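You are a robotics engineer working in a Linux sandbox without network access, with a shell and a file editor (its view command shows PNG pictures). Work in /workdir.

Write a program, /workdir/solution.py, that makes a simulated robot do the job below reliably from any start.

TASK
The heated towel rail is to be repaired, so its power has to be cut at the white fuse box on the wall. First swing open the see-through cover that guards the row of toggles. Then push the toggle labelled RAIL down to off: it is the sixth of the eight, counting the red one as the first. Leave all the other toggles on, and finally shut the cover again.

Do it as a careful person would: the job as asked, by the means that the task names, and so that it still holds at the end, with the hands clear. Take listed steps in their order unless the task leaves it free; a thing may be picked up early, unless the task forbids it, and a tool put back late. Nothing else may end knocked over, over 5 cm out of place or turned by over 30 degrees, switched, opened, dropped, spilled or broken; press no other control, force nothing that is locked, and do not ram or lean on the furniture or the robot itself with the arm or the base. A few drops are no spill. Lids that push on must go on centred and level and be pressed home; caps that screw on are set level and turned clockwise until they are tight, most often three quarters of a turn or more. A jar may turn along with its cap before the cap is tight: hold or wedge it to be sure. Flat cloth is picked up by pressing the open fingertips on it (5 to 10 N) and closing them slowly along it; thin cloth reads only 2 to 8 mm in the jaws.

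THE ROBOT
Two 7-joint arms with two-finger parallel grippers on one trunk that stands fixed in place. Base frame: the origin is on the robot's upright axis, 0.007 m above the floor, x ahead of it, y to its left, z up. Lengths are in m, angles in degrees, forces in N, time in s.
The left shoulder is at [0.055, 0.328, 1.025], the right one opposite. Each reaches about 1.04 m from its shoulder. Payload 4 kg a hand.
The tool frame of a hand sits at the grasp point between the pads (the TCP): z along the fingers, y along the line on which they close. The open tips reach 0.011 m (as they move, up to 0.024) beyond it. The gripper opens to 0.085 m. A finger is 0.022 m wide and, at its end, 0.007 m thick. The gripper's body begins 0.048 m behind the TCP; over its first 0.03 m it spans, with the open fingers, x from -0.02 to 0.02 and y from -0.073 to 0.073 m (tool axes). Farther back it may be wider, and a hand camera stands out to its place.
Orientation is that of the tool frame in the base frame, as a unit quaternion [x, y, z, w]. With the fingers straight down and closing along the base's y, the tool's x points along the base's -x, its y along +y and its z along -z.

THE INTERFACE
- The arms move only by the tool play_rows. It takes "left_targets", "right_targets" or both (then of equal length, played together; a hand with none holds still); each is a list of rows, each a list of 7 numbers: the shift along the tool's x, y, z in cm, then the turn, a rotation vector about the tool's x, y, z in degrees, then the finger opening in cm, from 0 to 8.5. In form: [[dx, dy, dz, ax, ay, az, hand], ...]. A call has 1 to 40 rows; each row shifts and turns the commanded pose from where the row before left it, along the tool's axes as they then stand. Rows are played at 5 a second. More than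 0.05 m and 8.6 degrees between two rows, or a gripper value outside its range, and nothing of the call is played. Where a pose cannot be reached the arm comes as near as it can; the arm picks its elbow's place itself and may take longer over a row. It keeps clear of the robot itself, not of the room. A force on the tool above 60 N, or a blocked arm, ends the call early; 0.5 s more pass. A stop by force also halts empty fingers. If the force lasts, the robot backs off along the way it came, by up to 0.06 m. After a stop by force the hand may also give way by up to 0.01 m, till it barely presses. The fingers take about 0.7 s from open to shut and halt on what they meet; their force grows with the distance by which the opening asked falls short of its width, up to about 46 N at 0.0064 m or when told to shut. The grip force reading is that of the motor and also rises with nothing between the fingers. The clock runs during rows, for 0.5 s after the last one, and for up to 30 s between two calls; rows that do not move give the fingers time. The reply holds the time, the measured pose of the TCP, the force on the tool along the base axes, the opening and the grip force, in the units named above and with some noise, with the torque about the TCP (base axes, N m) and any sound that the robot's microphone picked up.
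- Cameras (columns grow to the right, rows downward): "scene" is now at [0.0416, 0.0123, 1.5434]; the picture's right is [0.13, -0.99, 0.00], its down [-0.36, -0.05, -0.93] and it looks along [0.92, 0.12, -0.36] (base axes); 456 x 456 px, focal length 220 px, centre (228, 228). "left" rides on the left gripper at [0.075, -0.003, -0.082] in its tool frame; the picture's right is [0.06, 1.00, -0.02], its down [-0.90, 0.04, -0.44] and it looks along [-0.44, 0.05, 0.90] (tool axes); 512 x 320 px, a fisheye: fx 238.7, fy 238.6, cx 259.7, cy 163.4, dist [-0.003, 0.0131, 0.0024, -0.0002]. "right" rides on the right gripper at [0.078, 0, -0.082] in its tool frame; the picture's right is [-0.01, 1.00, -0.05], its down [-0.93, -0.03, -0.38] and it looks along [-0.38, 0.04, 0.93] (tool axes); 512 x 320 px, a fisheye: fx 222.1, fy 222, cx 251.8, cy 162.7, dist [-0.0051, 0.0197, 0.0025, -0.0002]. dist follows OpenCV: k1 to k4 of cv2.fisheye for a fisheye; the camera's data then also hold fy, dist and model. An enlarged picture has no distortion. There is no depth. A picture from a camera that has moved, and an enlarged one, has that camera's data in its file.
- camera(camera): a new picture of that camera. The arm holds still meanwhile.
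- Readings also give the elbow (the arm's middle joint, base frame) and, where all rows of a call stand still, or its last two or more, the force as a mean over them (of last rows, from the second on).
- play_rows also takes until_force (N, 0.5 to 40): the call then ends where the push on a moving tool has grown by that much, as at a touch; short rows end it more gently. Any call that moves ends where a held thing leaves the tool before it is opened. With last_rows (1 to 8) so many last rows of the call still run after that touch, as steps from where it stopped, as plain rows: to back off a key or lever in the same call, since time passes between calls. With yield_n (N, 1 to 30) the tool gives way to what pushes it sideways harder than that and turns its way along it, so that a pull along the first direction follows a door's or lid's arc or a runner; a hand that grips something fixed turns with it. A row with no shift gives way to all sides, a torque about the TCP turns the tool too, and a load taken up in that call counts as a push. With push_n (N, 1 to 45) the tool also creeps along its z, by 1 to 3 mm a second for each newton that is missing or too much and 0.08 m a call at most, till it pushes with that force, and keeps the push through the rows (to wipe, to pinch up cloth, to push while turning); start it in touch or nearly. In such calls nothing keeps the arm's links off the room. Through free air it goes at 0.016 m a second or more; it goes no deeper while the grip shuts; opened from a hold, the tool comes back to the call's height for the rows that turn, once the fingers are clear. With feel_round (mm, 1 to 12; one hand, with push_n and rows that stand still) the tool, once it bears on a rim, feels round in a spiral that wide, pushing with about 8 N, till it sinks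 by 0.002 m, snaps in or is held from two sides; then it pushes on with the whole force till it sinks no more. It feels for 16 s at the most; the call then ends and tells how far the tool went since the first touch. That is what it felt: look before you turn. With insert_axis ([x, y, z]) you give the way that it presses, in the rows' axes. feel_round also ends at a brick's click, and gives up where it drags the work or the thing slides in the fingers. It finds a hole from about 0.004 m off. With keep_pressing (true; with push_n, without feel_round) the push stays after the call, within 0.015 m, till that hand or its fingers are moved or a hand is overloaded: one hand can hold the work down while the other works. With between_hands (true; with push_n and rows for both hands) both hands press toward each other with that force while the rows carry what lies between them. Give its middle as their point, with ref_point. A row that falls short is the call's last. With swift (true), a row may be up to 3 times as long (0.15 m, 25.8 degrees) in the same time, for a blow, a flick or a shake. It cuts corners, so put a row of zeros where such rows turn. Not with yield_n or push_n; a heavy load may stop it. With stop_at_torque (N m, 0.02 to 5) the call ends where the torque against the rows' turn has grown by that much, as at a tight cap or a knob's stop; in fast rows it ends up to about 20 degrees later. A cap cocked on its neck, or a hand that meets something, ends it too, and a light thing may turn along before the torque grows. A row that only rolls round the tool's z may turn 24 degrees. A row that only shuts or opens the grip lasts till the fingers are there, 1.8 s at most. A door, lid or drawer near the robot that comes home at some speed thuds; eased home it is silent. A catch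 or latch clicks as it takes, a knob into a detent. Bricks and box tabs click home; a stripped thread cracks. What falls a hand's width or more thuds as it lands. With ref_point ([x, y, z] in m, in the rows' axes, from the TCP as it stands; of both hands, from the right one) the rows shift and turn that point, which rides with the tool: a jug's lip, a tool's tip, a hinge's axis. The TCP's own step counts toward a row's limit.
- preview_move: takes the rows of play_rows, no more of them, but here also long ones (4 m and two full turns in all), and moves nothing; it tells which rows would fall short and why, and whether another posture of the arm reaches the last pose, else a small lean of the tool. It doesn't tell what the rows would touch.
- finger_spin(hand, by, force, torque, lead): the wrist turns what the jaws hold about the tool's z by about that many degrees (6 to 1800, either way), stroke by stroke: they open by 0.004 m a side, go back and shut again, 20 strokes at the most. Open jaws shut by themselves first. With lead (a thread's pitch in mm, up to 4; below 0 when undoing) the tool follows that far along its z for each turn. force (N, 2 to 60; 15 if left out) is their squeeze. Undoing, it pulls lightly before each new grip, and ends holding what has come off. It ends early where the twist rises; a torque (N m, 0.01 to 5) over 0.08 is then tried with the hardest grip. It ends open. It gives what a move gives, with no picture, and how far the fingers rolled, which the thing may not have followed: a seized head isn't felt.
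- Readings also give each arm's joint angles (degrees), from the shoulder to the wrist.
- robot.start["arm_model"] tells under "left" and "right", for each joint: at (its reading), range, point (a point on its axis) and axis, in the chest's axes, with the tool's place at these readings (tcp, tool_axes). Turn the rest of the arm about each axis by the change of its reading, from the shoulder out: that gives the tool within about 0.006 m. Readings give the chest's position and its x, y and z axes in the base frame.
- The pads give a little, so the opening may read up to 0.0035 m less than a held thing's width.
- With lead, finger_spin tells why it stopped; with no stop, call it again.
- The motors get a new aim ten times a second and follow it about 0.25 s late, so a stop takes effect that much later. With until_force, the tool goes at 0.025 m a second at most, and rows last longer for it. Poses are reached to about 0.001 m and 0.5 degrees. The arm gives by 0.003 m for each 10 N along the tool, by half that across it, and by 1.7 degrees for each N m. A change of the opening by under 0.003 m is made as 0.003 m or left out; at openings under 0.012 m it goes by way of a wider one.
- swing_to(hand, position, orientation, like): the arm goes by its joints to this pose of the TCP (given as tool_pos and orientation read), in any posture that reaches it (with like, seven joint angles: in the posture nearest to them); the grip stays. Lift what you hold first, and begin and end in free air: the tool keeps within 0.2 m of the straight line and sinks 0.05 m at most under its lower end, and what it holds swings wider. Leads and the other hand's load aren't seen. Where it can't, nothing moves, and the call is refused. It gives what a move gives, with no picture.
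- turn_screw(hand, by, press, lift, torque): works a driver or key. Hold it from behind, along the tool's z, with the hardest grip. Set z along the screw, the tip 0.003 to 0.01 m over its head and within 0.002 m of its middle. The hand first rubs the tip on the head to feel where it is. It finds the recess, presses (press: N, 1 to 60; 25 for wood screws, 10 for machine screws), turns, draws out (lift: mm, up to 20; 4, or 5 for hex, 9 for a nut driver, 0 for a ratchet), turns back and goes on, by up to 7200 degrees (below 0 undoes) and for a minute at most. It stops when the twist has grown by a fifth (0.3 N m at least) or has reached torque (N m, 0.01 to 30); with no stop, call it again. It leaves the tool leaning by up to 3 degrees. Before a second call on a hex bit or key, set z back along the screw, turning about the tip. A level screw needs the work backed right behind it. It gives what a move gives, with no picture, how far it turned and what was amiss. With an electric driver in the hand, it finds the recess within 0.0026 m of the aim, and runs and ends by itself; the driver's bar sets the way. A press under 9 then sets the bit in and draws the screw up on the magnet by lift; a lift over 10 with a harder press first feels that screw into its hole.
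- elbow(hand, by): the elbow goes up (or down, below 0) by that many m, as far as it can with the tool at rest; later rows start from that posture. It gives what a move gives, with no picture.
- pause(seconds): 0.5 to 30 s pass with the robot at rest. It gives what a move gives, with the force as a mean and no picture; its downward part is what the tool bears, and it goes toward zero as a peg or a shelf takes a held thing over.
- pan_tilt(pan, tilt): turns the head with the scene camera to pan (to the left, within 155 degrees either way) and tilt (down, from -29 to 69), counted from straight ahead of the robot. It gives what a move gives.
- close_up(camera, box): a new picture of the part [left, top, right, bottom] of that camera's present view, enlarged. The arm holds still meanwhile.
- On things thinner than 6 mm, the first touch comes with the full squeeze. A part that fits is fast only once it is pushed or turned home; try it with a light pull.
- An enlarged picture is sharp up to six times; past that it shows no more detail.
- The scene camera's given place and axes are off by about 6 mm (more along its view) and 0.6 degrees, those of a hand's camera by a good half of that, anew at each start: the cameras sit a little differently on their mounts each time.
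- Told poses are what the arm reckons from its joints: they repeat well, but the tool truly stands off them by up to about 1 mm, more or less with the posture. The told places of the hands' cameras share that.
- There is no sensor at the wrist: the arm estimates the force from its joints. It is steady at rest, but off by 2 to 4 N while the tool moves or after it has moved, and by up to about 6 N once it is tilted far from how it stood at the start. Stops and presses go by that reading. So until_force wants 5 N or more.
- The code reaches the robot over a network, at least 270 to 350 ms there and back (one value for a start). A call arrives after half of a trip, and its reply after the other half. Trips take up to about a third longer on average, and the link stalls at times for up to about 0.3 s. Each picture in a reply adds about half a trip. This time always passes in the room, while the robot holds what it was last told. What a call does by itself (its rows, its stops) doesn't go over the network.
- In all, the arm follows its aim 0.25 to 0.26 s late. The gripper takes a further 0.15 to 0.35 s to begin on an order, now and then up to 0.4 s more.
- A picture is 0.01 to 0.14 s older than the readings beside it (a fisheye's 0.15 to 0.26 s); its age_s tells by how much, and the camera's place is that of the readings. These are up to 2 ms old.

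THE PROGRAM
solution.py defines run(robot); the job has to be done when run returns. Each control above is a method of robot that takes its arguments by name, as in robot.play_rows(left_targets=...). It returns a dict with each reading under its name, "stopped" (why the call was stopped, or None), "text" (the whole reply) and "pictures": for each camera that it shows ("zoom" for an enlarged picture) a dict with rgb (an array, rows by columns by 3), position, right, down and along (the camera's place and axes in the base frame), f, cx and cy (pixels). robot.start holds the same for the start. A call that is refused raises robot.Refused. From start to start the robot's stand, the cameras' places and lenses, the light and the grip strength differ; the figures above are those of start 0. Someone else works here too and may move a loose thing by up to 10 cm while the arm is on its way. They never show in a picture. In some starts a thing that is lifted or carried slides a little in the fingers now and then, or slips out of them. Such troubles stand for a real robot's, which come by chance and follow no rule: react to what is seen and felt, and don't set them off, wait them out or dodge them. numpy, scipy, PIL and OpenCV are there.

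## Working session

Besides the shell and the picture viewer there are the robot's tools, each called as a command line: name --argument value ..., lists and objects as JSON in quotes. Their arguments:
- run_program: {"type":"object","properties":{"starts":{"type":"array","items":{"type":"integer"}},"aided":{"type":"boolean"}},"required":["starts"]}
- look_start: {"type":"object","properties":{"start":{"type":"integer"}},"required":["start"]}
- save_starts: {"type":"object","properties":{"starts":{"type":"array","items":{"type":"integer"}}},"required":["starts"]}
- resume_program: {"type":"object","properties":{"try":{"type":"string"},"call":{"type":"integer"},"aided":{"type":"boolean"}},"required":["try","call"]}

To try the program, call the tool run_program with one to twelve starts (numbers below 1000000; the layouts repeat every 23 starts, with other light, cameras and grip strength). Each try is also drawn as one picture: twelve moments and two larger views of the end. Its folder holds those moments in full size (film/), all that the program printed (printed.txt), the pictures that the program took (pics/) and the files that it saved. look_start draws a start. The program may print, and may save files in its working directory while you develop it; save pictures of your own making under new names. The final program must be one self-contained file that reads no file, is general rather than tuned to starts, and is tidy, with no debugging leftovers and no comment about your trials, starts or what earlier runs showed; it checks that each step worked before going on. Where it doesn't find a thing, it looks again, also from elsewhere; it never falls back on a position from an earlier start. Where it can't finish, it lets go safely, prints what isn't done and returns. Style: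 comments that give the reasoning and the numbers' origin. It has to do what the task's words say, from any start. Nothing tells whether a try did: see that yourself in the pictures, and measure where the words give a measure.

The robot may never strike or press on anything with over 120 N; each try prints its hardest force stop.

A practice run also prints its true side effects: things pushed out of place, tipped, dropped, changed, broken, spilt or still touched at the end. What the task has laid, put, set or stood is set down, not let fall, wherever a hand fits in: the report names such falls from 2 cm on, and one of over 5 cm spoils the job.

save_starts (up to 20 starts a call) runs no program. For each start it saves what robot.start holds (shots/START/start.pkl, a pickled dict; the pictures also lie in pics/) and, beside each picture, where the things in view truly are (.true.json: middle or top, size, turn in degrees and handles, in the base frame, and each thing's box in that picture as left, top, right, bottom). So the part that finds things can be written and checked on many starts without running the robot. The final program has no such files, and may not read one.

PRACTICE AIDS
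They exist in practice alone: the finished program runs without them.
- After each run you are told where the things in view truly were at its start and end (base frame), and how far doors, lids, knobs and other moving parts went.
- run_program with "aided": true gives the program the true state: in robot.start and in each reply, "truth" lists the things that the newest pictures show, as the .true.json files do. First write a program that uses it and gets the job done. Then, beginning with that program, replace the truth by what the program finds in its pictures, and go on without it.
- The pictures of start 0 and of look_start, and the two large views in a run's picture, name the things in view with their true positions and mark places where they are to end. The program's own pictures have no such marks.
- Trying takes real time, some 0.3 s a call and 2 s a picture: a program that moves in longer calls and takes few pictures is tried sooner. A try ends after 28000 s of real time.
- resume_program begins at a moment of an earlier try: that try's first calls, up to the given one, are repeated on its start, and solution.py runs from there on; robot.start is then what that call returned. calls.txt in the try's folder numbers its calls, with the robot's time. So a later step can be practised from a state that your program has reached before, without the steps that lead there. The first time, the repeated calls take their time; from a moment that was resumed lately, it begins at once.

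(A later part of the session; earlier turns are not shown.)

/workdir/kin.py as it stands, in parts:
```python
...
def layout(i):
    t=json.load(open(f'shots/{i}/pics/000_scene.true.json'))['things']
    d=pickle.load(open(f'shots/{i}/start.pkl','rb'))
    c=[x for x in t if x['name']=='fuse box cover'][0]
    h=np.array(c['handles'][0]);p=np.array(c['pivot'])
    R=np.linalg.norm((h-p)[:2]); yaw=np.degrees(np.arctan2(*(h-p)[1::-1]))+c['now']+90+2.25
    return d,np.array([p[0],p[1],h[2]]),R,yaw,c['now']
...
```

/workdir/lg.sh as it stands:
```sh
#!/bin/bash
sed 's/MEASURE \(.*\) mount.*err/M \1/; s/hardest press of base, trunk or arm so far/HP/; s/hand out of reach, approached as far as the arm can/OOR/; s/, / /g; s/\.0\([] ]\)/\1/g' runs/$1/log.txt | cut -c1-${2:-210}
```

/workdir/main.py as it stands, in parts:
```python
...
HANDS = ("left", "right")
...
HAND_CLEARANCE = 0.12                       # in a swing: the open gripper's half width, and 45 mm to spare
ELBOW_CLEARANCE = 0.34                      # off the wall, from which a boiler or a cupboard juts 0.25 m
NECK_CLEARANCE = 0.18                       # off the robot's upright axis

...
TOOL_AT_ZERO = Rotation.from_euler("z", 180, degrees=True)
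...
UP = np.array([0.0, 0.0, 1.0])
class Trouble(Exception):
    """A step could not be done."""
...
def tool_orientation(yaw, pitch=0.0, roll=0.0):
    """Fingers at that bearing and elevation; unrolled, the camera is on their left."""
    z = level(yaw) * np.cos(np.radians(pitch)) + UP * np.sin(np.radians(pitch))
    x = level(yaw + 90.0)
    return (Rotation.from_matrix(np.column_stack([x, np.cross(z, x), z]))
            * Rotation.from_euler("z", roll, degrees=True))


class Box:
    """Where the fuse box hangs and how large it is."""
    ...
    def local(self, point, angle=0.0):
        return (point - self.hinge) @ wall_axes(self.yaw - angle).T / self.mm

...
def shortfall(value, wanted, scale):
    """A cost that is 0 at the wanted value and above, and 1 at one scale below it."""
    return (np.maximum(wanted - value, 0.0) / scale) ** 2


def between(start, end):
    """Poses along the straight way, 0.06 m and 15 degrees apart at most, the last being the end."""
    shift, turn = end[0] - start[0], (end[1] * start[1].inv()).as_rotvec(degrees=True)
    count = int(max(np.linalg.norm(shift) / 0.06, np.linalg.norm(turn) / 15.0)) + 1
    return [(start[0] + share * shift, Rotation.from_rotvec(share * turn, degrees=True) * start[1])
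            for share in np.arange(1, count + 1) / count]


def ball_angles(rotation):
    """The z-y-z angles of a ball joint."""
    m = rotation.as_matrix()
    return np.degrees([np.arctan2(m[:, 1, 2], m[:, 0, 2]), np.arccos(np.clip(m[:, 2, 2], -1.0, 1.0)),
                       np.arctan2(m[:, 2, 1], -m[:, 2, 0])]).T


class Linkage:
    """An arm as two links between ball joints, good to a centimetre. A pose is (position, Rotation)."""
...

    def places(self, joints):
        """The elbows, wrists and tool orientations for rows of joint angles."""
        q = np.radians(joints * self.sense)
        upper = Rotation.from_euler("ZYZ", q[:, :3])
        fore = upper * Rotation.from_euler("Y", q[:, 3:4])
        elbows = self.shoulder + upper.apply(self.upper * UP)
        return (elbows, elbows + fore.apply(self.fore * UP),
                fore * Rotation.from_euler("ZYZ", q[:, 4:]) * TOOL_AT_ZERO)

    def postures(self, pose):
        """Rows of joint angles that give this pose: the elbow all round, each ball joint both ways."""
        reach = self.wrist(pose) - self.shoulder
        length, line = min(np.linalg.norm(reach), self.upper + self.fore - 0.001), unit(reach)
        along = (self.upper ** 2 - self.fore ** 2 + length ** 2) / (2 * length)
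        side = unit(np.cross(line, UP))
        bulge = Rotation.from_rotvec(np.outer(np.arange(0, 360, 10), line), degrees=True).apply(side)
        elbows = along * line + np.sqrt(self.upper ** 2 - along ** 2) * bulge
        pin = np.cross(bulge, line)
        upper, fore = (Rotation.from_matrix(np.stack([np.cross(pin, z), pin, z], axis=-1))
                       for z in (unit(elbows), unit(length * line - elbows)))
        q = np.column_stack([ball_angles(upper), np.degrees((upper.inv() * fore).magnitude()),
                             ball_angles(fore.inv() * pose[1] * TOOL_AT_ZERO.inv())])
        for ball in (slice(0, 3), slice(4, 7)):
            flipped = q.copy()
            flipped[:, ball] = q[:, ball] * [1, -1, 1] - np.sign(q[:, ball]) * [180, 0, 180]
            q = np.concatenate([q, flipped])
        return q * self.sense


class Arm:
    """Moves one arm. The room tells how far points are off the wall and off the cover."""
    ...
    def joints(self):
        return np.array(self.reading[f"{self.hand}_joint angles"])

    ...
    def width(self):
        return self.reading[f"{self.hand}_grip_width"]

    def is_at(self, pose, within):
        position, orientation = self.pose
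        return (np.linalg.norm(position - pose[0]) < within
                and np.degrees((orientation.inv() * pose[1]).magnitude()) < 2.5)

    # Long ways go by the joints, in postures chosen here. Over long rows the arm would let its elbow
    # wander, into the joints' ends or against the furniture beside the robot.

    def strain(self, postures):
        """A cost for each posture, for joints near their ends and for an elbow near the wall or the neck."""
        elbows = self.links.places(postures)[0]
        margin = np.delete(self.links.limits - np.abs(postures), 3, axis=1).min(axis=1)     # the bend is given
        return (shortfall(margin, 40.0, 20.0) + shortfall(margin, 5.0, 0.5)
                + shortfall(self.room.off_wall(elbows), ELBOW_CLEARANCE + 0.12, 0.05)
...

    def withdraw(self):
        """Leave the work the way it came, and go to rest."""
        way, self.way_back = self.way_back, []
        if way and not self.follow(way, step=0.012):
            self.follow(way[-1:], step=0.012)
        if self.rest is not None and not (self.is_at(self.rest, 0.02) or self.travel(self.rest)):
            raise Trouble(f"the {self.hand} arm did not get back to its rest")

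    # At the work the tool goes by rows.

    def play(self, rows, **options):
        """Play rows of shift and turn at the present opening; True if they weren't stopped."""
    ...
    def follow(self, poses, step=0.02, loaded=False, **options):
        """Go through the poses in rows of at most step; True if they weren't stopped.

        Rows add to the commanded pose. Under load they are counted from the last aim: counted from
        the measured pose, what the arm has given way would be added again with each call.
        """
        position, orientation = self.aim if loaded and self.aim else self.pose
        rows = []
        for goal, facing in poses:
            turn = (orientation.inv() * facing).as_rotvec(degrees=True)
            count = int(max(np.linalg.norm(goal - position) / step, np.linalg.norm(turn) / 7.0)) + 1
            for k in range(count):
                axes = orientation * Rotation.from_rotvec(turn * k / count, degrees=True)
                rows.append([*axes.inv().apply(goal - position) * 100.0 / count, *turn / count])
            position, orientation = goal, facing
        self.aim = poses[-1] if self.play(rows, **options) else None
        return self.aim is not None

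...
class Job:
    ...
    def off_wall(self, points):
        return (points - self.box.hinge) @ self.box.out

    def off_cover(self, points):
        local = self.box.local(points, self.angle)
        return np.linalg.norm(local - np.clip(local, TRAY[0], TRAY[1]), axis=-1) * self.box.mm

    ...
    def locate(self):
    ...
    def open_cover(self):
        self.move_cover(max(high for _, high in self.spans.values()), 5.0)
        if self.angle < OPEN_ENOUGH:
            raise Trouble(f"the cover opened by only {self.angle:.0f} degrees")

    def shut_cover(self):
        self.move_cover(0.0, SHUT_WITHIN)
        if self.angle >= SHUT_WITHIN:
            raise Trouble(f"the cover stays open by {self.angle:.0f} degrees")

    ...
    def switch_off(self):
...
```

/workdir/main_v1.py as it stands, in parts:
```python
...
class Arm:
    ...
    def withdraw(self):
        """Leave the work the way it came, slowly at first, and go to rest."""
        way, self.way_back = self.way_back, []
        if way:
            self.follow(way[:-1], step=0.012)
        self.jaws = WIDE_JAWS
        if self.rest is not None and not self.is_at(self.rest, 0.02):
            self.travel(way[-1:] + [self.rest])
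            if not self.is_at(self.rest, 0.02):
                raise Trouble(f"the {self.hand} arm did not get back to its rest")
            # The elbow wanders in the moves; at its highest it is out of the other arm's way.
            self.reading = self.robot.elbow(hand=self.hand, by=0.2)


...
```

```bash
cd /workdir && ./lg.sh 010_start21 130 | head -42; echo; ./lg.sh 010_start3 130 | head -40; python3 -c "
import pickle;d=pickle.load(open('shots/21/start.pkl','rb'));print(d['arm_model']['right']['range'])"; grep -n "elbow" main_v1.py | head
```

```text
M scene True 0.2s n 94 scale 0.900 fin [58.6 79 11] hinge [114 74.2 11]
COVER scene 0.5s 10 true 10 score 0.68 next 0.45
   l 18  t 9.3 [277.7 720.4 -421.2] F [-0 2 -1] w 0.0851 q [38 -1 38 92 0 88 -89] el [549 940 -69] 10 0.0145
   l 1  t 10.4 [279 720.9 -421.2] F [-1 2 -1] w 0.0851 q [38 -1 38 92 1 88 -89] el [550 942 -69] 10 0.0145
   l 19  t 17.4 [211.3 227.8 -52.8] F [2 2 -0] w 0.0851 q [-19 20 -62 77 -59 -11 -11] el [401 888 -98] 10 0.0145
M left True 0.3s n 72 scale 1.032 fin [2 -0.3 0.9] hinge [5.6 -2.6 0.9]
   l 9  t 21.5 [307.5 207.9 -59.6] F [3 3 -1] w 0.0851 q [16 35 -41 74 -28 -60 13] el [444 704 -125] 10 0.0145
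M left True 0.2s n 61 scale 1.038 fin [-0.8 -0.5 1.2] hinge [0.7 -2.6 1.2]
   l 7  t 25.8 [131.2 207.1 -102.7] F [4 3 1] w 0.0851 q [-14 62 -65 48 82 -32 -93] el [257 748 -264] 10 0.0145
M left True 0.2s n 72 scale 1.037 fin [-1.2 0.1 0.7] hinge [0.7 -1.6 0.7]
   l 11  t 30.5 [301.8 208.4 -113.1] F [1 1 -1] w 0.0851 q [4 35 -61 76 -49 -50 -50] el [411 740 -121] 10 0.0145
M left True 0.2s n 72 scale 1.039 fin [-0.4 -0.4 0.1] hinge [0.4 -1 0.1]
   l 20  t 36.9 [344 704 -353.4] F [-2 0 0] w 0.0851 q [-60 39 -113 89 -143 -104 42] el [351 995 -135] 10 0.0145
   elbow left [-75 9 -85 89 -170 -89 79] [0.0661 0.3961 1.441] 39.5
   r 2  t 41.8 [754.1 240.1 -353.9] F [1 -1 -0] w 0.0851 q [95 19 119 95 -16 93 -155] el [893 509 -74] 10 0.0145
   r 19  t 47.2 [754.3 240.5 -353.6] F [-0 -0 1] w 0.0851 q [140 5 145 95 -3 89 94] el [976 447 -52] 10 0.0145
   r 1  t 48.3 [754.3 240.4 -354.6] F [-0 -2 0] w 0.0851 q [140 5 144 95 -3 89 94] el [975 443 -51] 10 0.0145
   r 19  t 55.7 [281.1 207.9 -138.7] F [3 -6 5] w 0.0851 q [70 86 120 79 -125 0 122] el [628 594 -438] 10 0.0145
M right True 0.2s n 72 scale 1.040 fin [-0.4 -0.5 0.1] hinge [0.2 -1.1 0.1]
   r 9  t 59.8 [438.1 208.8 49.1] F [2 -4 3] w 0.0851 q [94 32 124 78 -87 37 93] el [841 574 -116] 10 0.0145
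M right True 0.2s n 92 scale 1.039 fin [-0.5 -0.2 0] hinge [0.5 -0.5 0]
   r 10  t 65 [224 205 -107.2] F [3 -6 5] w 0.0851 q [48 86 161 29 -45 53 -15] el [581 445 -433] 10 0.0145
M right True 0.3s n 72 scale 1.038 fin [-0.8 -0.4 0.1] hinge [0.5 -0.5 0.1]
   r 12  t 70 [404.5 209.2 -40.2] F [2 -4 3] w 0.0851 q [92 9 72 74 24 27 96] el [934 452 -55] 10 0.0145
M right True 0.3s n 72 scale 1.037 fin [-0.9 -0.5 0.3] hinge [0.9 -0.8 0.3]
   r 17  t 75.8 [755.7 242.4 -353.8] F [0 -0 -0] w 0.0851 q [100 -24 64 95 22 95 53] el [1055 257 -83] 10 0.0145 the right upper a
   elbow right [64 -7 52 95 6 89 77] [0.045 -0.3809 1.4421] 78.3
SPANS 3.8s {'left': [10 89] 'right': [0 52]}
   l 25  t 84.2 [413 151.7 -0.9] F [3 2 0] w 0.0685 q [-134 -25 -166 47 -174 -17 78] el [581 714 -91] 10 0.0145 HP: 34 N
   l 13 10 t 86.9 [405.3 118.1 -1.3] F [3 3 1] w 0.0685 q [-140 -31 -174 37 -176 -21 83] el [557 679 -111] 10 0.0145 left OOR: row
   l 12 10 t 89.2 [402.7 108 -1] F [3 2 1] w 0.0685 q [-140 -34 -174 32 -176 -23 83] el [552 664 -120] 10 0.0145 left OOR: row 7 (
TAKE left False
   l 1  t 90.3 [402.7 108.2 -0.6] F [3 2 1] w 0.0685 q [-140 -34 -174 32 -176 -23 83] el [553 666 -120] 10 0.0145 HP: 34 N
   l 5  t 92.2 [412.2 152.8 -0.4] F [2 3 0] w 0.0685 q [-135 -25 -167 47 -172 -17 78] el [579 715 -90] 10 0.0145 HP: 34 N
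   l 25  t 98.2 [348 705.4 -355.3] F [-1 1 -0] w 0.0851 q [-76 10 -88 90 -169 -90 77] el [530 945 -56] 10 0.0145 HP: 34 N
   l 1  t 99.3 [343.2 704.7 -355] F [0 -1 -0] w 0.0851 q [-75 12 -89 89 -167 -90 76] el [521 950 -58] 10 0.0145 HP: 34 N
   elbow left [-73 6 -79 89 -173 -88 84] [0.062 0.3739 1.4428] 100.8
COVER scene 0.2s 10 true 10 score 0.72 next 0.44
   l 25  t 108.5 [411.8 153.3 1] F [3 2 -0] w 0.0685 q [-135 -25 -167 47 -172 -18 77] el [579 715 -91] 10 0.0145 HP: 34 N
   l 13 10 t 110.9 [405.6 120.7 -1.4] F [2 3 0] w 0.0685 q [-141 -31 -175 38 -175 -20 83] el [556 683 -109] 10 0.0145 left OOR: ro
   l 13 10 t 113.6 [402.9 106.8 -0.8] F [2 2 0] w 0.0685 q [-140 -34 -175 32 -175 -23 82] el [552 663 -121] 10 0.0145 left OOR: ro
TAKE left False

M scene True 0.2s n 89 scale 0.900 fin [10.1 16.5 0.8] hinge [24.4 16.5 0.8]
COVER scene 0.5s -0.3 true 0 score 0.81 next 0.37
   r 4  t 5 [766.5 278.2 -214.9] F [1 0 -2] w 0.0852 q [104 26 128 98 -20 97 -155] el [930 584 85] 0 0.013
   r 18  t 10.2 [766.1 277.6 -215.7] F [-2 0 -2] w 0.0852 q [165 8 160 98 -2 89 85] el [1059 467 131] 0 0.013
   r 1  t 11.3 [765.7 278.1 -214.5] F [-1 0 -2] w 0.0852 q [164 8 160 98 -3 89 86] el [1059 468 131] 0 0.013
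   r 16  t 16 [297.7 220.2 23.4] F [-2 0 -3] w 0.0852 q [90 41 88 78 14 22 34] el [831 640 14] 0 0.013
M right True 1.0s n 96 scale 0.928 fin [-4.4 -3.2 -3] hinge [-2.2 -2.7 -3]
   r 7  t 20.2 [448.4 215.5 171.4] F [-4 -0 -1] w 0.0852 q [138 11 129 79 -7 28 42] el [1029 509 126] 0 0.013
M right True 0.2s n 93 scale 0.925 fin [-3.3 -1.6 1.2] hinge [0.3 -2.4 1.2]
   r 10  t 24.1 [238.6 214.9 -71.5] F [-1 2 -3] w 0.0852 q [66 99 130 62 -18 37 -20] el [626 600 -403] 0 0.013
M right True 0.2s n 72 scale 0.924 fin [-1.7 -0.3 0.2] hinge [2.3 -1.1 0.2]
   r 12  t 28.6 [390.2 217.4 -0.8] F [-4 0 -2] w 0.0852 q [105 8 80 95 53 20 65] el [990 472 127] 0 0.013
M right True 0.2s n 67 scale 0.926 fin [-1.3 -0.1 -0.1] hinge [1.8 0.4 -0.1]
   r 14  t 34.1 [706.7 286.4 -176.7] F [-1 -0 -2] w 0.0852 q [104 -17 54 94 27 91 47] el [1073 280 113] 0 0.013 the right upper ar
   r 3  t 36.4 [749 293.2 -199.6] F [-1 -2 -2] w 0.0852 q [99 -18 54 97 20 93 47] el [1090 279 111] 0 0.013 the right upper arm le
[[-175.0, 175.0], [-126.0, 126.0], [-175.0, 175.0], [2.0, 145.0], [-175.0, 175.0], [-117.0, 117.0], [-175.0, 175.0]]
45:LEAST_SLACK = 0.007                         # of the arm's full stretch: the elbow stays bent by 16 degrees
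437:        shoulder, elbow, wrist = (np.array(model["point"][k]) for k in (1, 3, 5))
439:        self.stretched = np.linalg.norm(elbow - shoulder) + np.linalg.norm(wrist - elbow)
467:            return awkwardness + (max(0.07 - slack, 0.0) / 0.04) ** 2   # a bent elbow is worth a slant
556:            # The elbow wanders in the moves; at its highest it is out of the other arm's way.
557:            self.reading = self.robot.elbow(hand=self.hand, by=0.2)
622:        return min(poses, key=lambda pose: abs(arm.slack(pose) - 0.16))     # elbow near a right angle
```

```bash
cd /workdir && ls runs/013_start21 runs/012_start21; tail -14 runs/013_start21/calls.txt | cut -c1-330; echo; sed -n 38,56p runs/012_start21/calls.txt | cut -c1-330
```

```text
runs/012_start21:
calls.txt
data.pkl
film
film.png
log.txt
pics
printed.txt
solution.py

runs/013_start21:
calls.txt
film
film.png
pics
printed.txt
solution.py
47 118.0 s swing_to
48 119.6 s swing_to
49 121.3 s swing_to
50 122.9 s swing_to
51 124.8 s swing_to
52 126.8 s swing_to
53 129.2 s swing_to
54 131.8 s swing_to
55 134.8 s swing_to
56 138.0 s swing_to
57 141.6 s swing_to
58 145.2 s swing_to
59 148.8 s swing_to
60 152.4 s swing_to

38 106.8 s swing_to
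39 109.0 s swing_to
40 111.6 s swing_to
41 113.8 s swing_to
42 122.8 s swing_to
43 123.2 s camera
44 123.8 s close_up
45 128.9 s swing_to
46 132.2 s swing_to
47 134.5 s swing_to
48 139.5 s swing_to
49 139.9 s camera
50 140.5 s close_up
51 144.1 s swing_to
52 148.6 s swing_to
53 153.0 s swing_to
54 155.7 s play_rows
55 159.3 s play_rows
56 161.2 s play_rows
```

```bash
cd /workdir && tail -18 runs/013_start21/solution.py
```

```text
        except (Trouble, robot.Refused) as trouble:
            print(f"Stopped: {trouble}. Not done: {', '.join(name for name, _ in steps[k:])}.")
            with contextlib.suppress(Trouble, robot.Refused):
                job.let_go()
            return
    print("Done: RAIL is off and the cover is shut.")
def run(robot):
    c=[x for x in robot.camera(camera='scene')['truth'] if x['name']=='fuse box cover'][0]
    h=np.array(c['handles'][0]);p=np.array(c['pivot'])
    b=Box([p[0],p[1],h[2]],(bearing(h-p)+c['now']+92.25+180)%360-180,np.linalg.norm((h-p)[:2])/.4055)
    r=robot.start; P0=r['right_tool_pos'];Q=r['right_orientation'];q0=r['right_joint angles']
    def t(loc,like=True):
        try:
            r=robot.swing_to(hand='right',position=b.point(loc).tolist(),orientation=Q,**({'like':q0} if like else {}))
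            print(loc,like,'ok',np.round(r['right_joint angles']),r['clock'],r['stopped'])
            robot.swing_to(hand='right',position=P0,orientation=Q,like=q0)
        except robot.Refused as e: print(loc,like,e)
    for loc in ((224,207,-107),(240,207,-107),(224,260,-107),(224,207,-180),(224,207,-60),(330,90,-200),(400,20,-250),(450,-30,-300),(470,-110,-350)): t(loc)
```

```bash
cd /workdir && cat ik.py kin.py | head -60; grep -l " q \[" runs/*/log.txt; cat > fid.py <<'E'
import re,glob,pickle,sys,numpy as np
from main import *
d=pickle.load(open('shots/0/start.pkl','rb')); L={h[0]:Linkage(d,h) for h in HANDS}
def fk(l,q):
    e,w,T=l.places(np.atleast_2d(q)); return w+T.apply(l.hand*UP),T,e
def jac(l,q):
    Q=q+np.vstack([np.zeros(7),np.eye(7)*.01]); p,T,e=fk(l,Q)
    return np.hstack([p[1:]-p[0],(T[1:]*T[0].inv()).as_rotvec()]).T/np.radians(.01),p[0],T[0],(e[1:]-e[0]).T/np.radians(.01)
def sim(l,qa,qb,n,bias=None,sub=2):
    pa,Ta,_=fk(l,qa);pb,Tb,_=fk(l,qb);q=np.array(qa,float);rv=(Tb[0]*Ta[0].inv()).as_rotvec()
    for s in np.arange(1,n*sub+1)/(n*sub):
        for it in range(2):
            J,p,T,Je=jac(l,q); e=np.r_[pa[0]+s*(pb[0]-pa[0])-p,(Rotation.from_rotvec(s*rv)*Ta[0]*T.inv()).as_rotvec()]
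            Ji=J.T@np.linalg.inv(J@J.T+1e-4*np.eye(6)); dq=Ji@e
            if bias is not None and it==0: dq+=(np.eye(7)-Ji@J)@bias(l,q,Je)
            q=np.clip(q+np.degrees(dq),-l.limits,l.limits)
    return q
D=[]
for f in sorted(glob.glob('runs/*/log.txt')):
    last={}
    for line in open(f):
        m=re.match(r'\s+(S |elbow )?([lr])\w* (\d+)?.*?(?:q )?\[((?:-?\d+, ){6}-?\d+)\]',line)
        if not m: continue
        q=np.array(eval(m[4]),float); q+=.5*np.sign(q)
        if not m[1] and m[2] in last and int(m[3])>=7 and 'w 0.04' not in line and 'reach' not in line and 'upper' not in line:
            if np.linalg.norm(fk(L[m[2]],q)[0]-fk(L[m[2]],last[m[2]])[0])>.15: D.append((f[5:16],m[2],int(m[3]),last[m[2]],q))
        last[m[2]]=q
if __name__=='__main__':
  for f,h,n,a,b in D[:60]:
    q=sim(L[h],a,b,n); print(f,h,n,a.astype(int),b.astype(int),q.astype(int),'%.0f'%(1000*np.linalg.norm(fk(L[h],q)[2]-fk(L[h],b)[2])))
E
python3 fid.py | sed 's/  */ /g'
```

```text
from kin import *
from main import *
def fk(m,q):
    R=Rotation.identity(); t=np.zeros(3); P=[];A=[]
    for p,a,at,v in zip(np.array(m['point']),np.array(m['axis']),m['at'],q):
        p2=R.apply(p)+t; a2=R.apply(unit(a)); P.append(p2);A.append(a2)
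        r=Rotation.from_rotvec(a2*(v-at),degrees=True); R=r*R; t=r.apply(t-p2)+p2
    return np.array(P),np.array(A),R.apply(m['tcp'])+t,R.apply(np.array(m['tool_axes']))
if __name__=='__main__':
    d=layout(0)[0]
    for h in HANDS:
        P,A,t,T=fk(d['arm_model'][h],np.zeros(7)); print(h);print(np.hstack([P,A]));print(t,T)
    for i in range(23):
        d=layout(i)[0]; print(i,*[np.array(d[h+'_joint angles']).astype(int) for h in HANDS])
import json,pickle,numpy as np
from scipy.spatial.transform import Rotation as Rot
from scipy.optimize import least_squares
np.set_printoptions(precision=3,suppress=True,linewidth=200)
def layout(i):
    t=json.load(open(f'shots/{i}/pics/000_scene.true.json'))['things']
    d=pickle.load(open(f'shots/{i}/start.pkl','rb'))
    c=[x for x in t if x['name']=='fuse box cover'][0]
    h=np.array(c['handles'][0]);p=np.array(c['pivot'])
    R=np.linalg.norm((h-p)[:2]); yaw=np.degrees(np.arctan2(*(h-p)[1::-1]))+c['now']+90+2.25
    return d,np.array([p[0],p[1],h[2]]),R,yaw,c['now']
def dirv(a): a=np.radians(a); return np.array([np.cos(a),np.sin(a),0])
if __name__=='__main__':
  S=np.array([.055,.328,1.025])
  for i in range(23):
    d,p,R,yaw,now=layout(i)
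    out=[]
    for th in (0,30,60,80,100):
        h=p+R*dirv(yaw-92.25-th)
        out.append([np.linalg.norm(h-.31*dirv(yaw-k*th)-S) for k in (0,.3,1)])
    tg=p+R*(.70*dirv(yaw-90)+.04*dirv(yaw))
    print(i,*np.array(out).T,'toggle %.3f'%np.linalg.norm(tg-.33*dirv(yaw)-S))
runs/008_start0/log.txt
runs/008_start11/log.txt
runs/009_start0/log.txt
runs/009_start11/log.txt
runs/009_start16/log.txt
runs/010_start11/log.txt
runs/010_start19/log.txt
runs/010_start2/log.txt
runs/010_start21/log.txt
runs/010_start3/log.txt
runs/010_start4/log.txt
runs/012_start17/log.txt
runs/012_start21/log.txt
runs/012_start4/log.txt
008_start0/ l 15 [-111 -5 -100 89 -4 89 -79] [-117 -9 -111 73 -46 35 -51] [-117 -9 -112 73 -45 35 -51] 1
008_start0/ l 7 [-84 -29 -79 75 -14 23 -60] [-151 -44 -92 80 -138 87 24] [-175 -21 -157 81 -110 58 45] 186
008_start0/ l 12 [-151 -44 -92 80 -138 87 24] [ -95 -47 -59 82 -77 47 -100] [ -94 -45 -61 82 -74 45 -101] 14
008_start0/ l 15 [ -95 -47 -59 82 -77 47 -100] [-109 -20 -77 89 -20 94 -59] [-109 -20 -77 89 -20 94 -59] 1
008_start0/ l 18 [-109 -20 -77 89 -20 94 -59] [ -99 -59 -55 93 -121 56 -34] [ -86 -34 -81 93 -117 24 -7] 195
008_start0/ l 33 [-106 -60 -60 83 -124 52 -37] [-60 39 -50 59 -58 48 -3] [-175 -50 -95 63 -144 101 -13] 328
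008_start0/ l 27 [-66 25 -66 86 -82 22 17] [ 73 -4 70 92 -175 -89 86] [-76 -4 -68 92 -3 89 -82] 61
008_start0/ l 22 [ 73 -4 70 92 -175 -89 86] [163 -49 95 67 -60 -27 23] [ 2 30 -26 67 -169 5 92] 162
008_start0/ l 22 [164 -49 95 66 -61 -28 24] [ 113 -38 62 93 -145 -103 42] [ 112 -37 63 93 -146 -102 44] 10
008_start0/ l 22 [ 113 -38 62 93 -145 -103 42] [164 -50 93 66 -60 -29 25] [164 -49 94 66 -60 -28 24] 5
008_start0/ l 22 [164 -50 93 67 -59 -29 23] [ 114 -39 62 92 -144 -104 42] [ 113 -38 63 92 -145 -103 43] 9
008_start0/ l 22 [ 114 -39 62 92 -144 -104 42] [164 -49 95 66 -61 -27 23] [164 -50 92 66 -60 -29 25] 10
008_start0/ l 22 [164 -49 95 66 -59 -28 23] [ 113 -38 62 92 -145 -104 43] [ 112 -37 63 92 -146 -103 45] 12
008_start11 r 18 [ 87 -15 68 94 14 91 70] [70 1 28 73 71 40 24] [73 1 32 73 71 40 24] 1
008_start11 r 8 [70 1 28 73 71 40 24] [ 97 -25 66 81 37 7 33] [ 96 -24 66 81 30 6 39] 5
008_start11 r 9 [ 97 -25 66 81 37 7 33] [ 60 83 126 72 -45 2 11] [ 60 83 126 72 -44 2 10] 0
008_start11 r 12 [ 60 83 126 72 -45 2 11] [ 74 26 112 82 83 -54 15] [ 79 21 108 82 89 -47 16] 39
008_start11 r 16 [ 74 26 112 82 83 -54 15] [ 69 38 125 94 148 -107 -37] [ 68 39 125 94 148 -107 -36] 5
008_start11 r 21 [ 69 38 125 94 148 -107 -37] [ 53 47 127 62 95 -49 -70] [ 52 48 129 62 93 -50 -70] 8
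008_start11 r 30 [ 73 58 145 50 111 -63 -102] [ 53 47 127 63 94 -48 -69] [ 54 46 125 63 97 -46 -69] 11
008_start11 r 21 [ 53 47 127 63 94 -48 -69] [ 71 35 123 94 149 -105 -40] [ 69 36 124 94 148 -106 -38] 12
008_start11 l 18 [ 37 -1 37 92 0 88 -89] [ 37 -2 0 74 52 28 -139] [ 41 -2 3 74 52 28 -139] 1
008_start11 l 9 [ 54 9 -20 84 106 72 -162] [ 107 -20 80 81 117 -10 -158] [ 108 -23 77 81 134 -7 -172] 21
008_start11 l 18 [ 125 34 106 73 14 40 -173] [135 2 142 92 -1 88 -83] [170 1 175 92 0 88 -85] 10
008_start11 l 22 [135 2 142 92 -1 88 -83] [109 25 103 71 -33 23 -83] [111 21 98 71 -16 21 -95] 28
008_start11 l 22 [110 25 104 71 -32 22 -84] [137 1 144 92 0 89 -83] [125 1 133 92 0 89 -82] 3
008_start11 l 23 [137 1 144 92 0 89 -83] [107 26 101 69 -31 23 -87] [ 108 22 95 69 -12 21 -100] 30
008_start11 l 22 [107 26 101 69 -30 23 -87] [135 2 142 93 -1 88 -83] [126 2 134 93 -2 88 -82] 4
008_start11 l 23 [135 2 142 93 -1 88 -83] [102 30 98 64 -32 26 -90] [ 103 26 91 64 -15 24 -101] 29
008_start11 l 23 [103 29 98 65 -32 25 -90] [135 2 142 93 -2 88 -83] [126 2 133 93 -3 88 -82] 4
008_start11 l 23 [135 1 141 92 0 89 -84] [103 29 98 65 -31 25 -91] [ 104 25 92 65 -15 23 -102] 27
008_start11 l 22 [103 29 98 65 -30 25 -91] [135 1 141 92 -1 88 -83] [126 1 132 92 -1 88 -83] 3
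008_start11 l 23 [135 1 141 92 -1 88 -83] [103 29 98 65 -31 25 -91] [ 104 26 92 65 -16 23 -101] 25
008_start11 l 22 [103 29 98 65 -30 25 -92] [137 1 144 92 0 89 -83] [126 1 133 92 0 89 -82] 3
009_start0/ l 15 [-111 -5 -100 89 -4 89 -80] [-117 -8 -113 74 -44 34 -52] [-116 -8 -111 74 -45 34 -51] 3
009_start0/ l 7 [-84 -30 -78 75 -17 23 -58] [-152 -42 -95 80 -136 86 26] [-175 -21 -156 81 -110 59 45] 171
009_start0/ l 12 [-152 -42 -95 80 -136 86 26] [ -93 -44 -62 83 -73 44 -100] [ -93 -44 -62 83 -72 44 -100] 3
009_start0/ l 15 [ -93 -44 -62 83 -73 44 -100] [-108 -18 -79 89 -18 93 -61] [-108 -17 -80 89 -17 93 -62] 6
009_start0/ l 18 [-106 -9 -89 89 -10 90 -73] [ -5 12 -51 93 -59 -29 -23] [-108 -11 -136 93 -40 -13 -58] 107
009_start0/ l 33 [ 0 21 -48 84 -59 -30 -16] [ -64 62 -104 57 14 41 -40] [-65 55 -90 57 -9 41 -27] 49
009_start0/ l 19 [-78 53 -99 74 13 22 -49] [-108 -7 -95 89 -7 89 -76] [-108 -7 -95 89 -7 89 -76] 1
009_start0/ l 22 [-108 -7 -95 89 -7 90 -76] [ 7 31 -21 65 7 -4 -86] [-144 -32 -148 65 -116 19 10] 108
009_start0/ l 21 [ 6 31 -23 68 5 -6 -84] [-74 8 -82 89 8 89 -97] [-11 1 -8 89 0 88 -87] 57
009_start0/ l 19 [-74 8 -82 89 8 89 -97] [ -76 55 -101 71 20 24 -54] [-76 53 -98 71 11 23 -48] 15
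009_start0/ l 37 [ -66 58 -102 64 22 29 -52] [ 14 31 -40 66 -67 -32 -3] [ 59 32 44 66 -65 -1 -46] 170
009_start0/ l 20 [ 12 24 -41 77 -63 -34 -12] [ 71 -4 68 92 -175 -89 86] [ -15 -1 -12 92 -175 -89 92] 34
009_start11 r 18 [ 88 -16 67 94 14 91 69] [73 1 32 73 69 40 24] [74 1 33 73 69 40 24] 0
009_start11 r 8 [73 1 32 73 69 40 24] [ 97 -25 66 81 36 7 33] [ 97 -25 66 81 33 7 36] 2
009_start11 r 9 [ 97 -25 66 81 36 7 33] [ 60 83 127 71 -47 3 13] [ 60 83 127 71 -44 3 10] 1
009_start11 r 12 [ 60 83 127 71 -47 3 13] [ 75 24 111 81 85 -52 15] [ 81 18 107 81 93 -43 15] 48
009_start11 r 16 [ 75 24 111 81 85 -52 15] [ 69 38 124 94 148 -106 -38] [ 68 39 124 94 148 -106 -37] 5
009_start11 l 22 [ 42 -1 43 92 0 88 -89] [-115 -63 -100 67 -38 -37 -119] [ 3 73 -98 73 175 59 -175] 400
009_start11 l 7 [-109 -64 -109 40 -104 -42 13] [-131 -56 -111 64 -7 -54 -116] [-132 -55 -113 64 -6 -54 -114] 8
009_start11 l 21 [-116 -60 -133 62 -61 -55 -107] [-66 3 -67 89 2 89 -91] [-109 -7 -96 89 -8 90 -77] 76
009_start11 r 20 [114 7 125 94 173 -89 -78] [ 62 33 102 63 133 -29 -82] [ 63 25 86 63 168 -23 -104] 62
009_start11 r 22 [ 86 52 130 50 143 -59 -113] [ 79 28 119 95 155 -98 -51] [103 13 120 95 168 -91 -73] 124
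009_start11 l 22 [-66 3 -67 89 3 89 -91] [-79 -32 -70 69 -60 30 -68] [-76 -27 -77 69 -42 24 -78] 41
009_start11 l 20 [-154 -19 -109 62 -96 58 -23] [-131 -1 -125 90 0 88 -84] [-114 -27 -72 90 -25 96 -50] 191
009_start16 l 17 [-67 -19 -43 100 -13 93 -64] [-61 -26 9 82 -47 54 -48] [-62 -26 9 82 -48 54 -48] 3
009_start16 l 7 [-95 -30 -32 72 -15 42 -49] [-31 -1 51 77 -87 65 17] [-28 -1 54 77 -87 65 17] 1
```

```bash
cd /workdir && cp main.py main_v2.py && python3 - <<'E'
s=open('main.py').read()
a=s.index('def between(start, end):'); b=s.index('def ball_angles')
s=s[:a]+'''def steps(start, poses, longest):
    """The straight way through the poses as (shift, turn) steps in base axes, each of a row's size."""
    for end in poses:
        shift, turn = end[0] - start[0], (end[1] * start[1].inv()).as_rotvec(degrees=True)
        count = int(max(np.linalg.norm(shift) / longest, np.linalg.norm(turn) / 7.0)) + 1
        yield from [(shift / count, turn / count)] * count
        start = end


'''+s[b:]
a=s.index('    def places(self, joints):'); b=s.index('    def postures(self, pose):')
s=s[:a]+'''    def places(self, postures):
        """The elbows, wrists, TCPs and tool orientations for rows of joint angles."""
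        q = np.radians(postures * self.sense)
        upper = Rotation.from_euler("ZYZ", q[:, :3])
        fore = upper * Rotation.from_euler("Y", q[:, 3:4])
        tools = fore * Rotation.from_euler("ZYZ", q[:, 4:]) * TOOL_AT_ZERO
        elbows = self.shoulder + upper.apply(self.upper * UP)
        wrists = elbows + fore.apply(self.fore * UP)
        return elbows, wrists, wrists + tools.apply(self.hand * UP), tools

    def stepped(self, postures, shift, turn):
        """The postures after a row, which the arm makes by the least travel of its joints."""
        def change(q):
            nudged = q[:, None] + np.vstack([np.zeros(7), np.degrees(1e-4) * np.eye(7)])
            tips, tools = self.places(nudged.reshape(-1, 7))[2:]
            first = np.arange(len(tips)) // 8 * 8
            moves = np.hstack([tips - tips[first], (tools * tools[first].inv()).as_rotvec()]) / 1e-4
            moves = moves.reshape(-1, 8, 6)[:, 1:]
            damped = np.linalg.inv(moves.transpose(0, 2, 1) @ moves + 1e-5 * np.eye(6))
            return np.degrees(moves @ damped @ np.append(shift, np.radians(turn)))

        return postures + change(postures + change(postures) / 2)

'''+s[b:]
a=s.index('    # Long ways go by the joints'); b=s.index('    def withdraw(self):')
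s=s[:a]+'''    # Where the elbow wanders over many rows depends on the posture from which they begin: it may
    # end against the furniture beside the robot, or with a joint at its end. So each trip is worked
    # out beforehand, up to the return to rest, and begins from a posture that suits it.

    def strain(self, postures):
        """A cost for each posture: for joints near their ends, a straight wrist, an elbow near wall or neck."""
        elbows = self.links.places(postures)[0]
        margin = np.delete(self.links.limits - np.abs(postures), 3, axis=1).min(axis=1)     # the bend is given
        return (shortfall(margin, 35.0, 15.0) + shortfall(margin, 5.0, 1.0)
                + shortfall(np.abs(postures[:, 5]), 20.0, 8.0)
                + shortfall(self.room.off_wall(elbows), ELBOW_CLEARANCE + 0.12, 0.05)
                + shortfall(self.room.off_wall(elbows), ELBOW_CLEARANCE, 0.005)
                + shortfall(np.linalg.norm(elbows[:, :2], axis=1), NECK_CLEARANCE + 0.07, 0.025))

    def trip_costs(self, postures, start, trip):
        """For each posture at the start, the worst strain on the trip; racing joints add to it."""
        costs = np.zeros(len(postures))
        for shift, turn in steps(start, trip, 0.025):
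            before, postures = postures, self.links.stepped(postures, shift, turn)
            costs = np.maximum(costs, self.strain(postures) + (np.abs(postures - before).max(axis=1) / 20.0) ** 2)
        return costs

    def travel(self, pose, work=()):
        """Go through free air to where the work begins; True if it got there."""
        trip = [pose, *work, self.rest]
        postures = self.links.postures(self.rest)
        postures = postures[postures[:, 5] > 0]
        costs = self.trip_costs(postures, self.rest, trip)
        for _ in range(2):      # a swing may end in another posture than the one asked
            if self.trip_costs(self.joints[None], self.pose, trip) < costs.min() + 1.5:
                break
            self.withdraw()
            if self.trip_costs(self.joints[None], self.pose, trip) < costs.min() + 1.5:
                break
            self.swing_to(self.rest, postures[np.argsort(costs)[:12]])
        if self.trip_costs(self.joints[None], self.pose, trip) > MAX_STRAIN:
            return False
        self.follow([pose], step=0.035)
        return self.is_at(pose, 0.01)

    def may_swing(self, posture):
        """Whether the straight way in the joints is clear, and well within what swing_to allows."""
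        elbows, wrists, tips, tools = self.links.places(np.linspace(self.joints, posture, 25))
        if (np.linalg.norm(tips - np.linspace(tips[0], tips[-1], 25), axis=1).max() > 0.15
                or tips[:, 2].min() < tips[[0, -1], 2].min() - 0.035):
            return False
        parts = [tips, tips + tools.apply(self.eye), wrists]
        gaps = [self.room.off_wall(elbows) - ELBOW_CLEARANCE]
        gaps += [off(part) - HAND_CLEARANCE for part in parts for off in (self.room.off_wall, self.room.off_cover)]
        gaps += [np.linalg.norm(part[:, :2], axis=1) - NECK_CLEARANCE for part in parts + [elbows]]
        # What begins nearer than that may not come nearer still.
        return all(gap.min() > min(0.0, gap[0] - 0.01) for gap in gaps)

    def swing_to(self, pose, postures):
        """Take the first of these postures to which the way is clear; False if there is none."""
        for posture in filter(self.may_swing, postures):
            with contextlib.suppress(self.robot.Refused):
                self.reading = self.robot.swing_to(hand=self.hand, position=pose[0].tolist(),
                                                   orientation=pose[1].as_quat().tolist(), like=posture.tolist())
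                self.aim = None
                return not self.reading["stopped"]
        return False

    def make_ready(self, position):
        """Take the hanging hand to its resting place, and there roll it till its camera is on the left."""
        # The roll may have to go the long way round, so it is a swing in which the last joint is free.
        for pose in ((position, self.pose[1]), (position, tool_orientation(0.0, -90.0))):
            postures = self.links.postures(pose)
            costs = self.strain(postures) + (((postures - self.joints)[:, :6] / 60.0) ** 2).sum(axis=1)
            if not (self.is_at(pose, 0.01) or self.swing_to(pose, postures[np.argsort(costs)[:12]])):
                raise Trouble(f"the {self.hand} hand could not be turned for the work")
        self.rest = pose

'''+s[b:]
s=s.replace('''        if self.rest is not None and not (self.is_at(self.rest, 0.02) or self.travel(self.rest)):
            raise Trouble(f"the {self.hand} arm did not get back to its rest")

    # At the work the tool goes by rows.

''','''        if self.rest is not None and not self.is_at(self.rest, 0.02):
            self.follow([self.rest], step=0.035)
            if not self.is_at(self.rest, 0.02):
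                raise Trouble(f"the {self.hand} arm did not get back to its rest")

''')
a=s.index('        position, orientation = self.aim if loaded'); b=s.index('        self.aim = poses[-1] if self.play')
s=s[:a]+'''        start = self.aim if loaded and self.aim else self.pose
        rows, axes = [], start[1]
        for shift, turn in steps(start, poses, step):
            rows.append(axes.inv().apply([100.0 * shift, turn]).ravel())
            axes = Rotation.from_rotvec(turn, degrees=True) * axes
'''+s[b:]
s=s.replace('np.arange(0, 360, 10)','np.arange(0, 360, 4)').replace('NECK_CLEARANCE = 0.18 ','MAX_STRAIN = 15.0\nNECK_CLEARANCE = 0.15 ')
open('main.py','w').write(s)
E
cat > fake.py <<'E'
import sys,time
from ik import *
import main
import fid
class Fake:
    class Refused(Exception): pass
    def __init__(s,d): s.start=d; s.r=dict(d); s.r['stopped']=None; s.r['text']='click'; s.log=[]; s.L={h:Linkage(d,h) for h in HANDS}; s.worst=999; s.n=0; s.jump=0; s.el=9; s.q6=99; s.costs=[]
    def set(s,h,q,p,R):
        s.r=dict(s.r); s.r[h+'_joint angles']=list(q); s.r[h+'_tool_pos']=list(p); s.r[h+'_orientation']=list(R.as_quat())
    def body(s,h,q):
        L=s.L[h]; e,w,t,T=L.places(np.array(q)[None]); t=t[0]; a=s.job.arms[h=='right']
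        return np.vstack([np.linspace(L.shoulder,e[0],12),np.linspace(e[0],w[0],9),np.linspace(w[0],t,9),t+T[0].apply(a.eye)])
    def chk(s,h,q,free=True):
        P=s.body(h,q); l=s.tb.local(P); o='left' if h=='right' else 'right'
        for k,lo,hi in ((0,(940,-70,-240),(1350,225,600)),(1,(500,-70,-210),(780,35,90))):
            s.gap[k]=min(s.gap[k],np.linalg.norm(l-np.clip(l,lo,hi),axis=1).min()*s.tb.scale)
        s.gap[2]=min(s.gap[2],1000*np.linalg.norm(P[:,None]-s.body(o,s.r[o+'_joint angles']),axis=2).min())
        s.gap[3]=min(s.gap[3],1000*np.linalg.norm(P[:,:2],axis=1).min())
        if free: s.gap[4]=min(s.gap[4],1000*s.job.off_cover(P).min())
    def swing_to(s,hand,position,orientation,like):
        for q in np.linspace(s.r[hand+'_joint angles'],like,15): s.chk(hand,q)
        s.set(hand,like,position,Rotation.from_quat(orientation)); s.n+=1; s.log.append(('S',hand[0],np.array(like).astype(int))); return s.r
    def play_rows(s,**k):
        h='left' if 'left_targets' in k else 'right'; l=s.L[h]
        p=np.array(s.r[h+'_tool_pos']);R=Rotation.from_quat(s.r[h+'_orientation']);q=np.array(s.r[h+'_joint angles'])
        free=sys._getframe(3).f_code.co_name=='travel' or sys._getframe(2).f_locals.get('step',0)>.03
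        if k.get('until_force',0)<=10:
          for row in k[h+'_targets']:
            q0=q
            for sub in range(2):
              p2=p+R.apply(row[:3])/200*(sub+1); R2=R*Rotation.from_rotvec(np.array(row[3:6])/2*(sub+1),degrees=True)
              for it in range(2):
                J,pp,T,_=fid.jac(l,q); q=np.clip(q+np.degrees(J.T@np.linalg.solve(J@J.T+1e-4*np.eye(6),np.r_[p2-pp,(R2*T.inv()).as_rotvec()])),-l.limits,l.limits)
            p,R=p2,R2; s.jump=max(s.jump,abs(q0-q).max()); s.chk(h,q,free); s.q6=min(s.q6,abs(q[5]))
            s.worst=min(s.worst,np.delete(l.limits-abs(q),3).min()); s.el=min(s.el,s.job.off_wall(l.places(q[None])[0][0]))
        s.set(h,q,p,R); s.r[h+'_grip_width']=max(k[h+'_targets'][-1][6]/100,.04); s.r['stopped']=k.get('until_force',0)>10
        if len(k[h+'_targets'])>6: s.log.append(('r',h[0],q.astype(int),s.tb.local(p).astype(int)))
        return s.r
def go(i,v=False):
    d,p,R,yaw,now=layout(i); f=Fake(d); j=Job(f); f.job=j; tb=Box(p,yaw,R/.4055); e=np.array(d['pictures']['scene']['position']); cnt={'left':0,'right':0}
    S=j.sight; f.tb=tb; f.gap=np.full(5,999)
    S.search=lambda:setattr(S,'box',Box(e+(p-e)*.9/tb.scale,yaw,.9))
    def meas(c): cnt[c]+=1; S.box=tb; return True
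    S.measure=meas; S.count=lambda c:cnt[c]
    S.match_cover=lambda c,a,b:(.9,now if j.angle is None else (0. if j.angle<3 else j.angle)); S.toggles=lambda:np.array([1,1,1,1,1,-1,1,1])
    for a in j.arms:
        def tc(P,st,trip,a=a):
            c=Arm.trip_costs(a,P,st,trip); f.last=c[0]
            if len(P)>1: f.best=c.min()
            return c
        def tr(pose,work=(),a=a):
            r=Arm.travel(a,pose,work); f.costs.append('%s%.0f%s'%(a.hand[0].upper() if work else a.hand[0],f.last,'' if r else '!(%.0f)'%f.best)); f.log.append(('  T',f.costs[-1],f.best)); return r
        a.trip_costs=tc; a.travel=tr
    t=time.time()
    try: j.locate();j.open_cover();j.switch_off();j.shut_cover(); res='ok'
    except Trouble as e: res=str(e)
    if v:
        for l in f.log: print(*l)
    return '%d %s sw%d %s mg%.0f q6:%.0f el%.2f j%.0f %s %s %.0fs'%(i,res,f.n,list(cnt.values()),f.worst,f.q6,f.el,f.jump,f.gap,' '.join(f.costs),time.time()-t)
if __name__=='__main__':
    if len(sys.argv)>1: print(go(int(sys.argv[1]),True))
    else:
        from multiprocessing import Pool
        print('gaps: boiler safe arms neck cover'); print('\n'.join(Pool(4).map(go,range(23))))
E
sed -i 's/e,w,T=l.places(np.atleast_2d(q)); return w+T.apply(l.hand\*UP),T,e/e,w,t,T=l.places(np.atleast_2d(q)); return t,T,e/' fid.py; OMP_NUM_THREADS=1 python3 fake.py
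```

```text
gaps: boiler safe arms neck cover
0 ok sw6 [4, 0] mg15 q6:1 el0.56 j30 [426  89 388 197 148] l0 l0 l1 l3 L5 L1 L6 22s
1 the cover opened by only 0 degrees sw18 [4, 0] mg4 q6:26 el0.50 j19 [339 207 284 170 198] l0 l0 l1 l4 L31!(4) L31!(4) L31!(4) L31!(4) L31!(4) L31!(4) 38s
2 ok sw9 [4, 4] mg2 q6:17 el0.40 j23 [152  98 151 125 137] l1 l3 l3 l14 r0 r2 r2 r0 L0 R2 L1 R2 34s
3 the cover opened by only 0 degrees sw17 [4, 0] mg3 q6:23 el0.51 j25 [357 227 263 157 198] l0 l0 l1 l4 L62!(18) L62!(18) L62!(18) L62!(18) L62!(18) L62!(18) 40s
4 ok sw15 [4, 3] mg2 q6:24 el0.39 j18 [114  74 182 131 138] l1 l0 l0 l13 r35!(34) r5 r45!(40) r2 r68!(37) r2 r47!(47) r41!(40) L3 R24!(24) L2 37s
5 ok sw7 [4, 0] mg0 q6:1 el0.54 j47 [412  86 332 125 148] l1 l0 l0 l14 L6 L4 L6 23s
6 ok sw6 [4, 0] mg8 q6:0 el0.45 j17 [344  82 303 142 138] l0 l0 l1 l3 L7 L3 L7 22s
7 ok sw10 [4, 4] mg3 q6:4 el0.37 j26 [ 98  95 160 131 138] l1 l1 l2 l10 r2 r3 r1 r2 L5 R2 L3 R9 34s
8 ok sw12 [4, 4] mg14 q6:6 el0.33 j39 [ 94  92 228 158 151] l2 l2 l4 l6 r5 r3 r5 r1 L2 R10 L2 R5 35s
9 the cover opened by only 41 degrees sw7 [4, 4] mg0 q6:4 el0.49 j56 [195  89 209 140 155] l4 l3 l5 l7 r0 r1 r1 r0 R2 L8476!(2) L8490!(2) L8503!(2) L8517!(2) L8530!(2) 43s
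10 ok sw7 [4, 0] mg4 q6:14 el0.50 j35 [343  82 284 152 151] l0 l1 l3 l4 L4 L1 L4 24s
11 ok sw13 [4, 4] mg0 q6:0 el0.48 j26 [110  90 174 128 151] l16!(16) l12 l6 l8 l5 r1 r0 r1 r0 R1 L2 R1 L2 R1 42s
12 the cover opened by only 0 degrees sw4 [4, 0] mg4 q6:27 el0.47 j20 [360 245 283 160 197] l0 l0 l1 l6 L1387!(1) L1387!(1) L1387!(1) L1387!(1) L1387!(1) L1387!(1) 38s
13 ok sw7 [4, 0] mg11 q6:1 el0.58 j39 [418  87 298 177 146] l0 l0 l1 l4 L6 L2 L6 26s
14 ok sw12 [4, 4] mg0 q6:3 el0.41 j59 [141  87 196 153 151] l3 l3 l7 l26!(26) l5 r0 r1 r0 r0 R4 L2 R1 L2 R2 42s
15 ok sw5 [4, 0] mg12 q6:0 el0.52 j19 [420  88 348 146 140] l0 l0 l0 l7 L6 L3 L6 22s
16 ok sw3 [4, 0] mg17 q6:20 el0.52 j13 [365  91 600 192 108] l1 l2 l1 l2 L0 L1 L0 23s
17 ok sw5 [4, 0] mg19 q6:16 el0.53 j15 [377  90 600 212 103] l1 l1 l0 l1 L1 L0 L0 20s
18 the cover opened by only 16 degrees sw6 [4, 0] mg2 q6:25 el0.56 j26 [415 243 165 117 138] l0 l4 l1 l12 L48!(48) L48!(48) L48!(48) L48!(48) L48!(48) L48!(48) 34s
19 ok sw10 [4, 4] mg4 q6:14 el0.36 j45 [100  85 126 133 151] l1 l7 l3 l6 r1 r2 r1 r1 R4 L3 R4 L2 R4 20s
20 ok sw6 [4, 0] mg3 q6:9 el0.51 j21 [381  95 295 162 139] l1 l1 l0 l6 L3 L1 L2 21s
21 ok sw16 [4, 4] mg4 q6:7 el0.36 j31 [102  92 115 136 138] l0 l7 l4 l5 r5 r3 r8 r0 L1 R3 L2 R9 22s
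22 ok sw7 [4, 0] mg2 q6:11 el0.51 j17 [386  96 292 155 136] l0 l0 l1 l10 L1 L0 L1 22s
```

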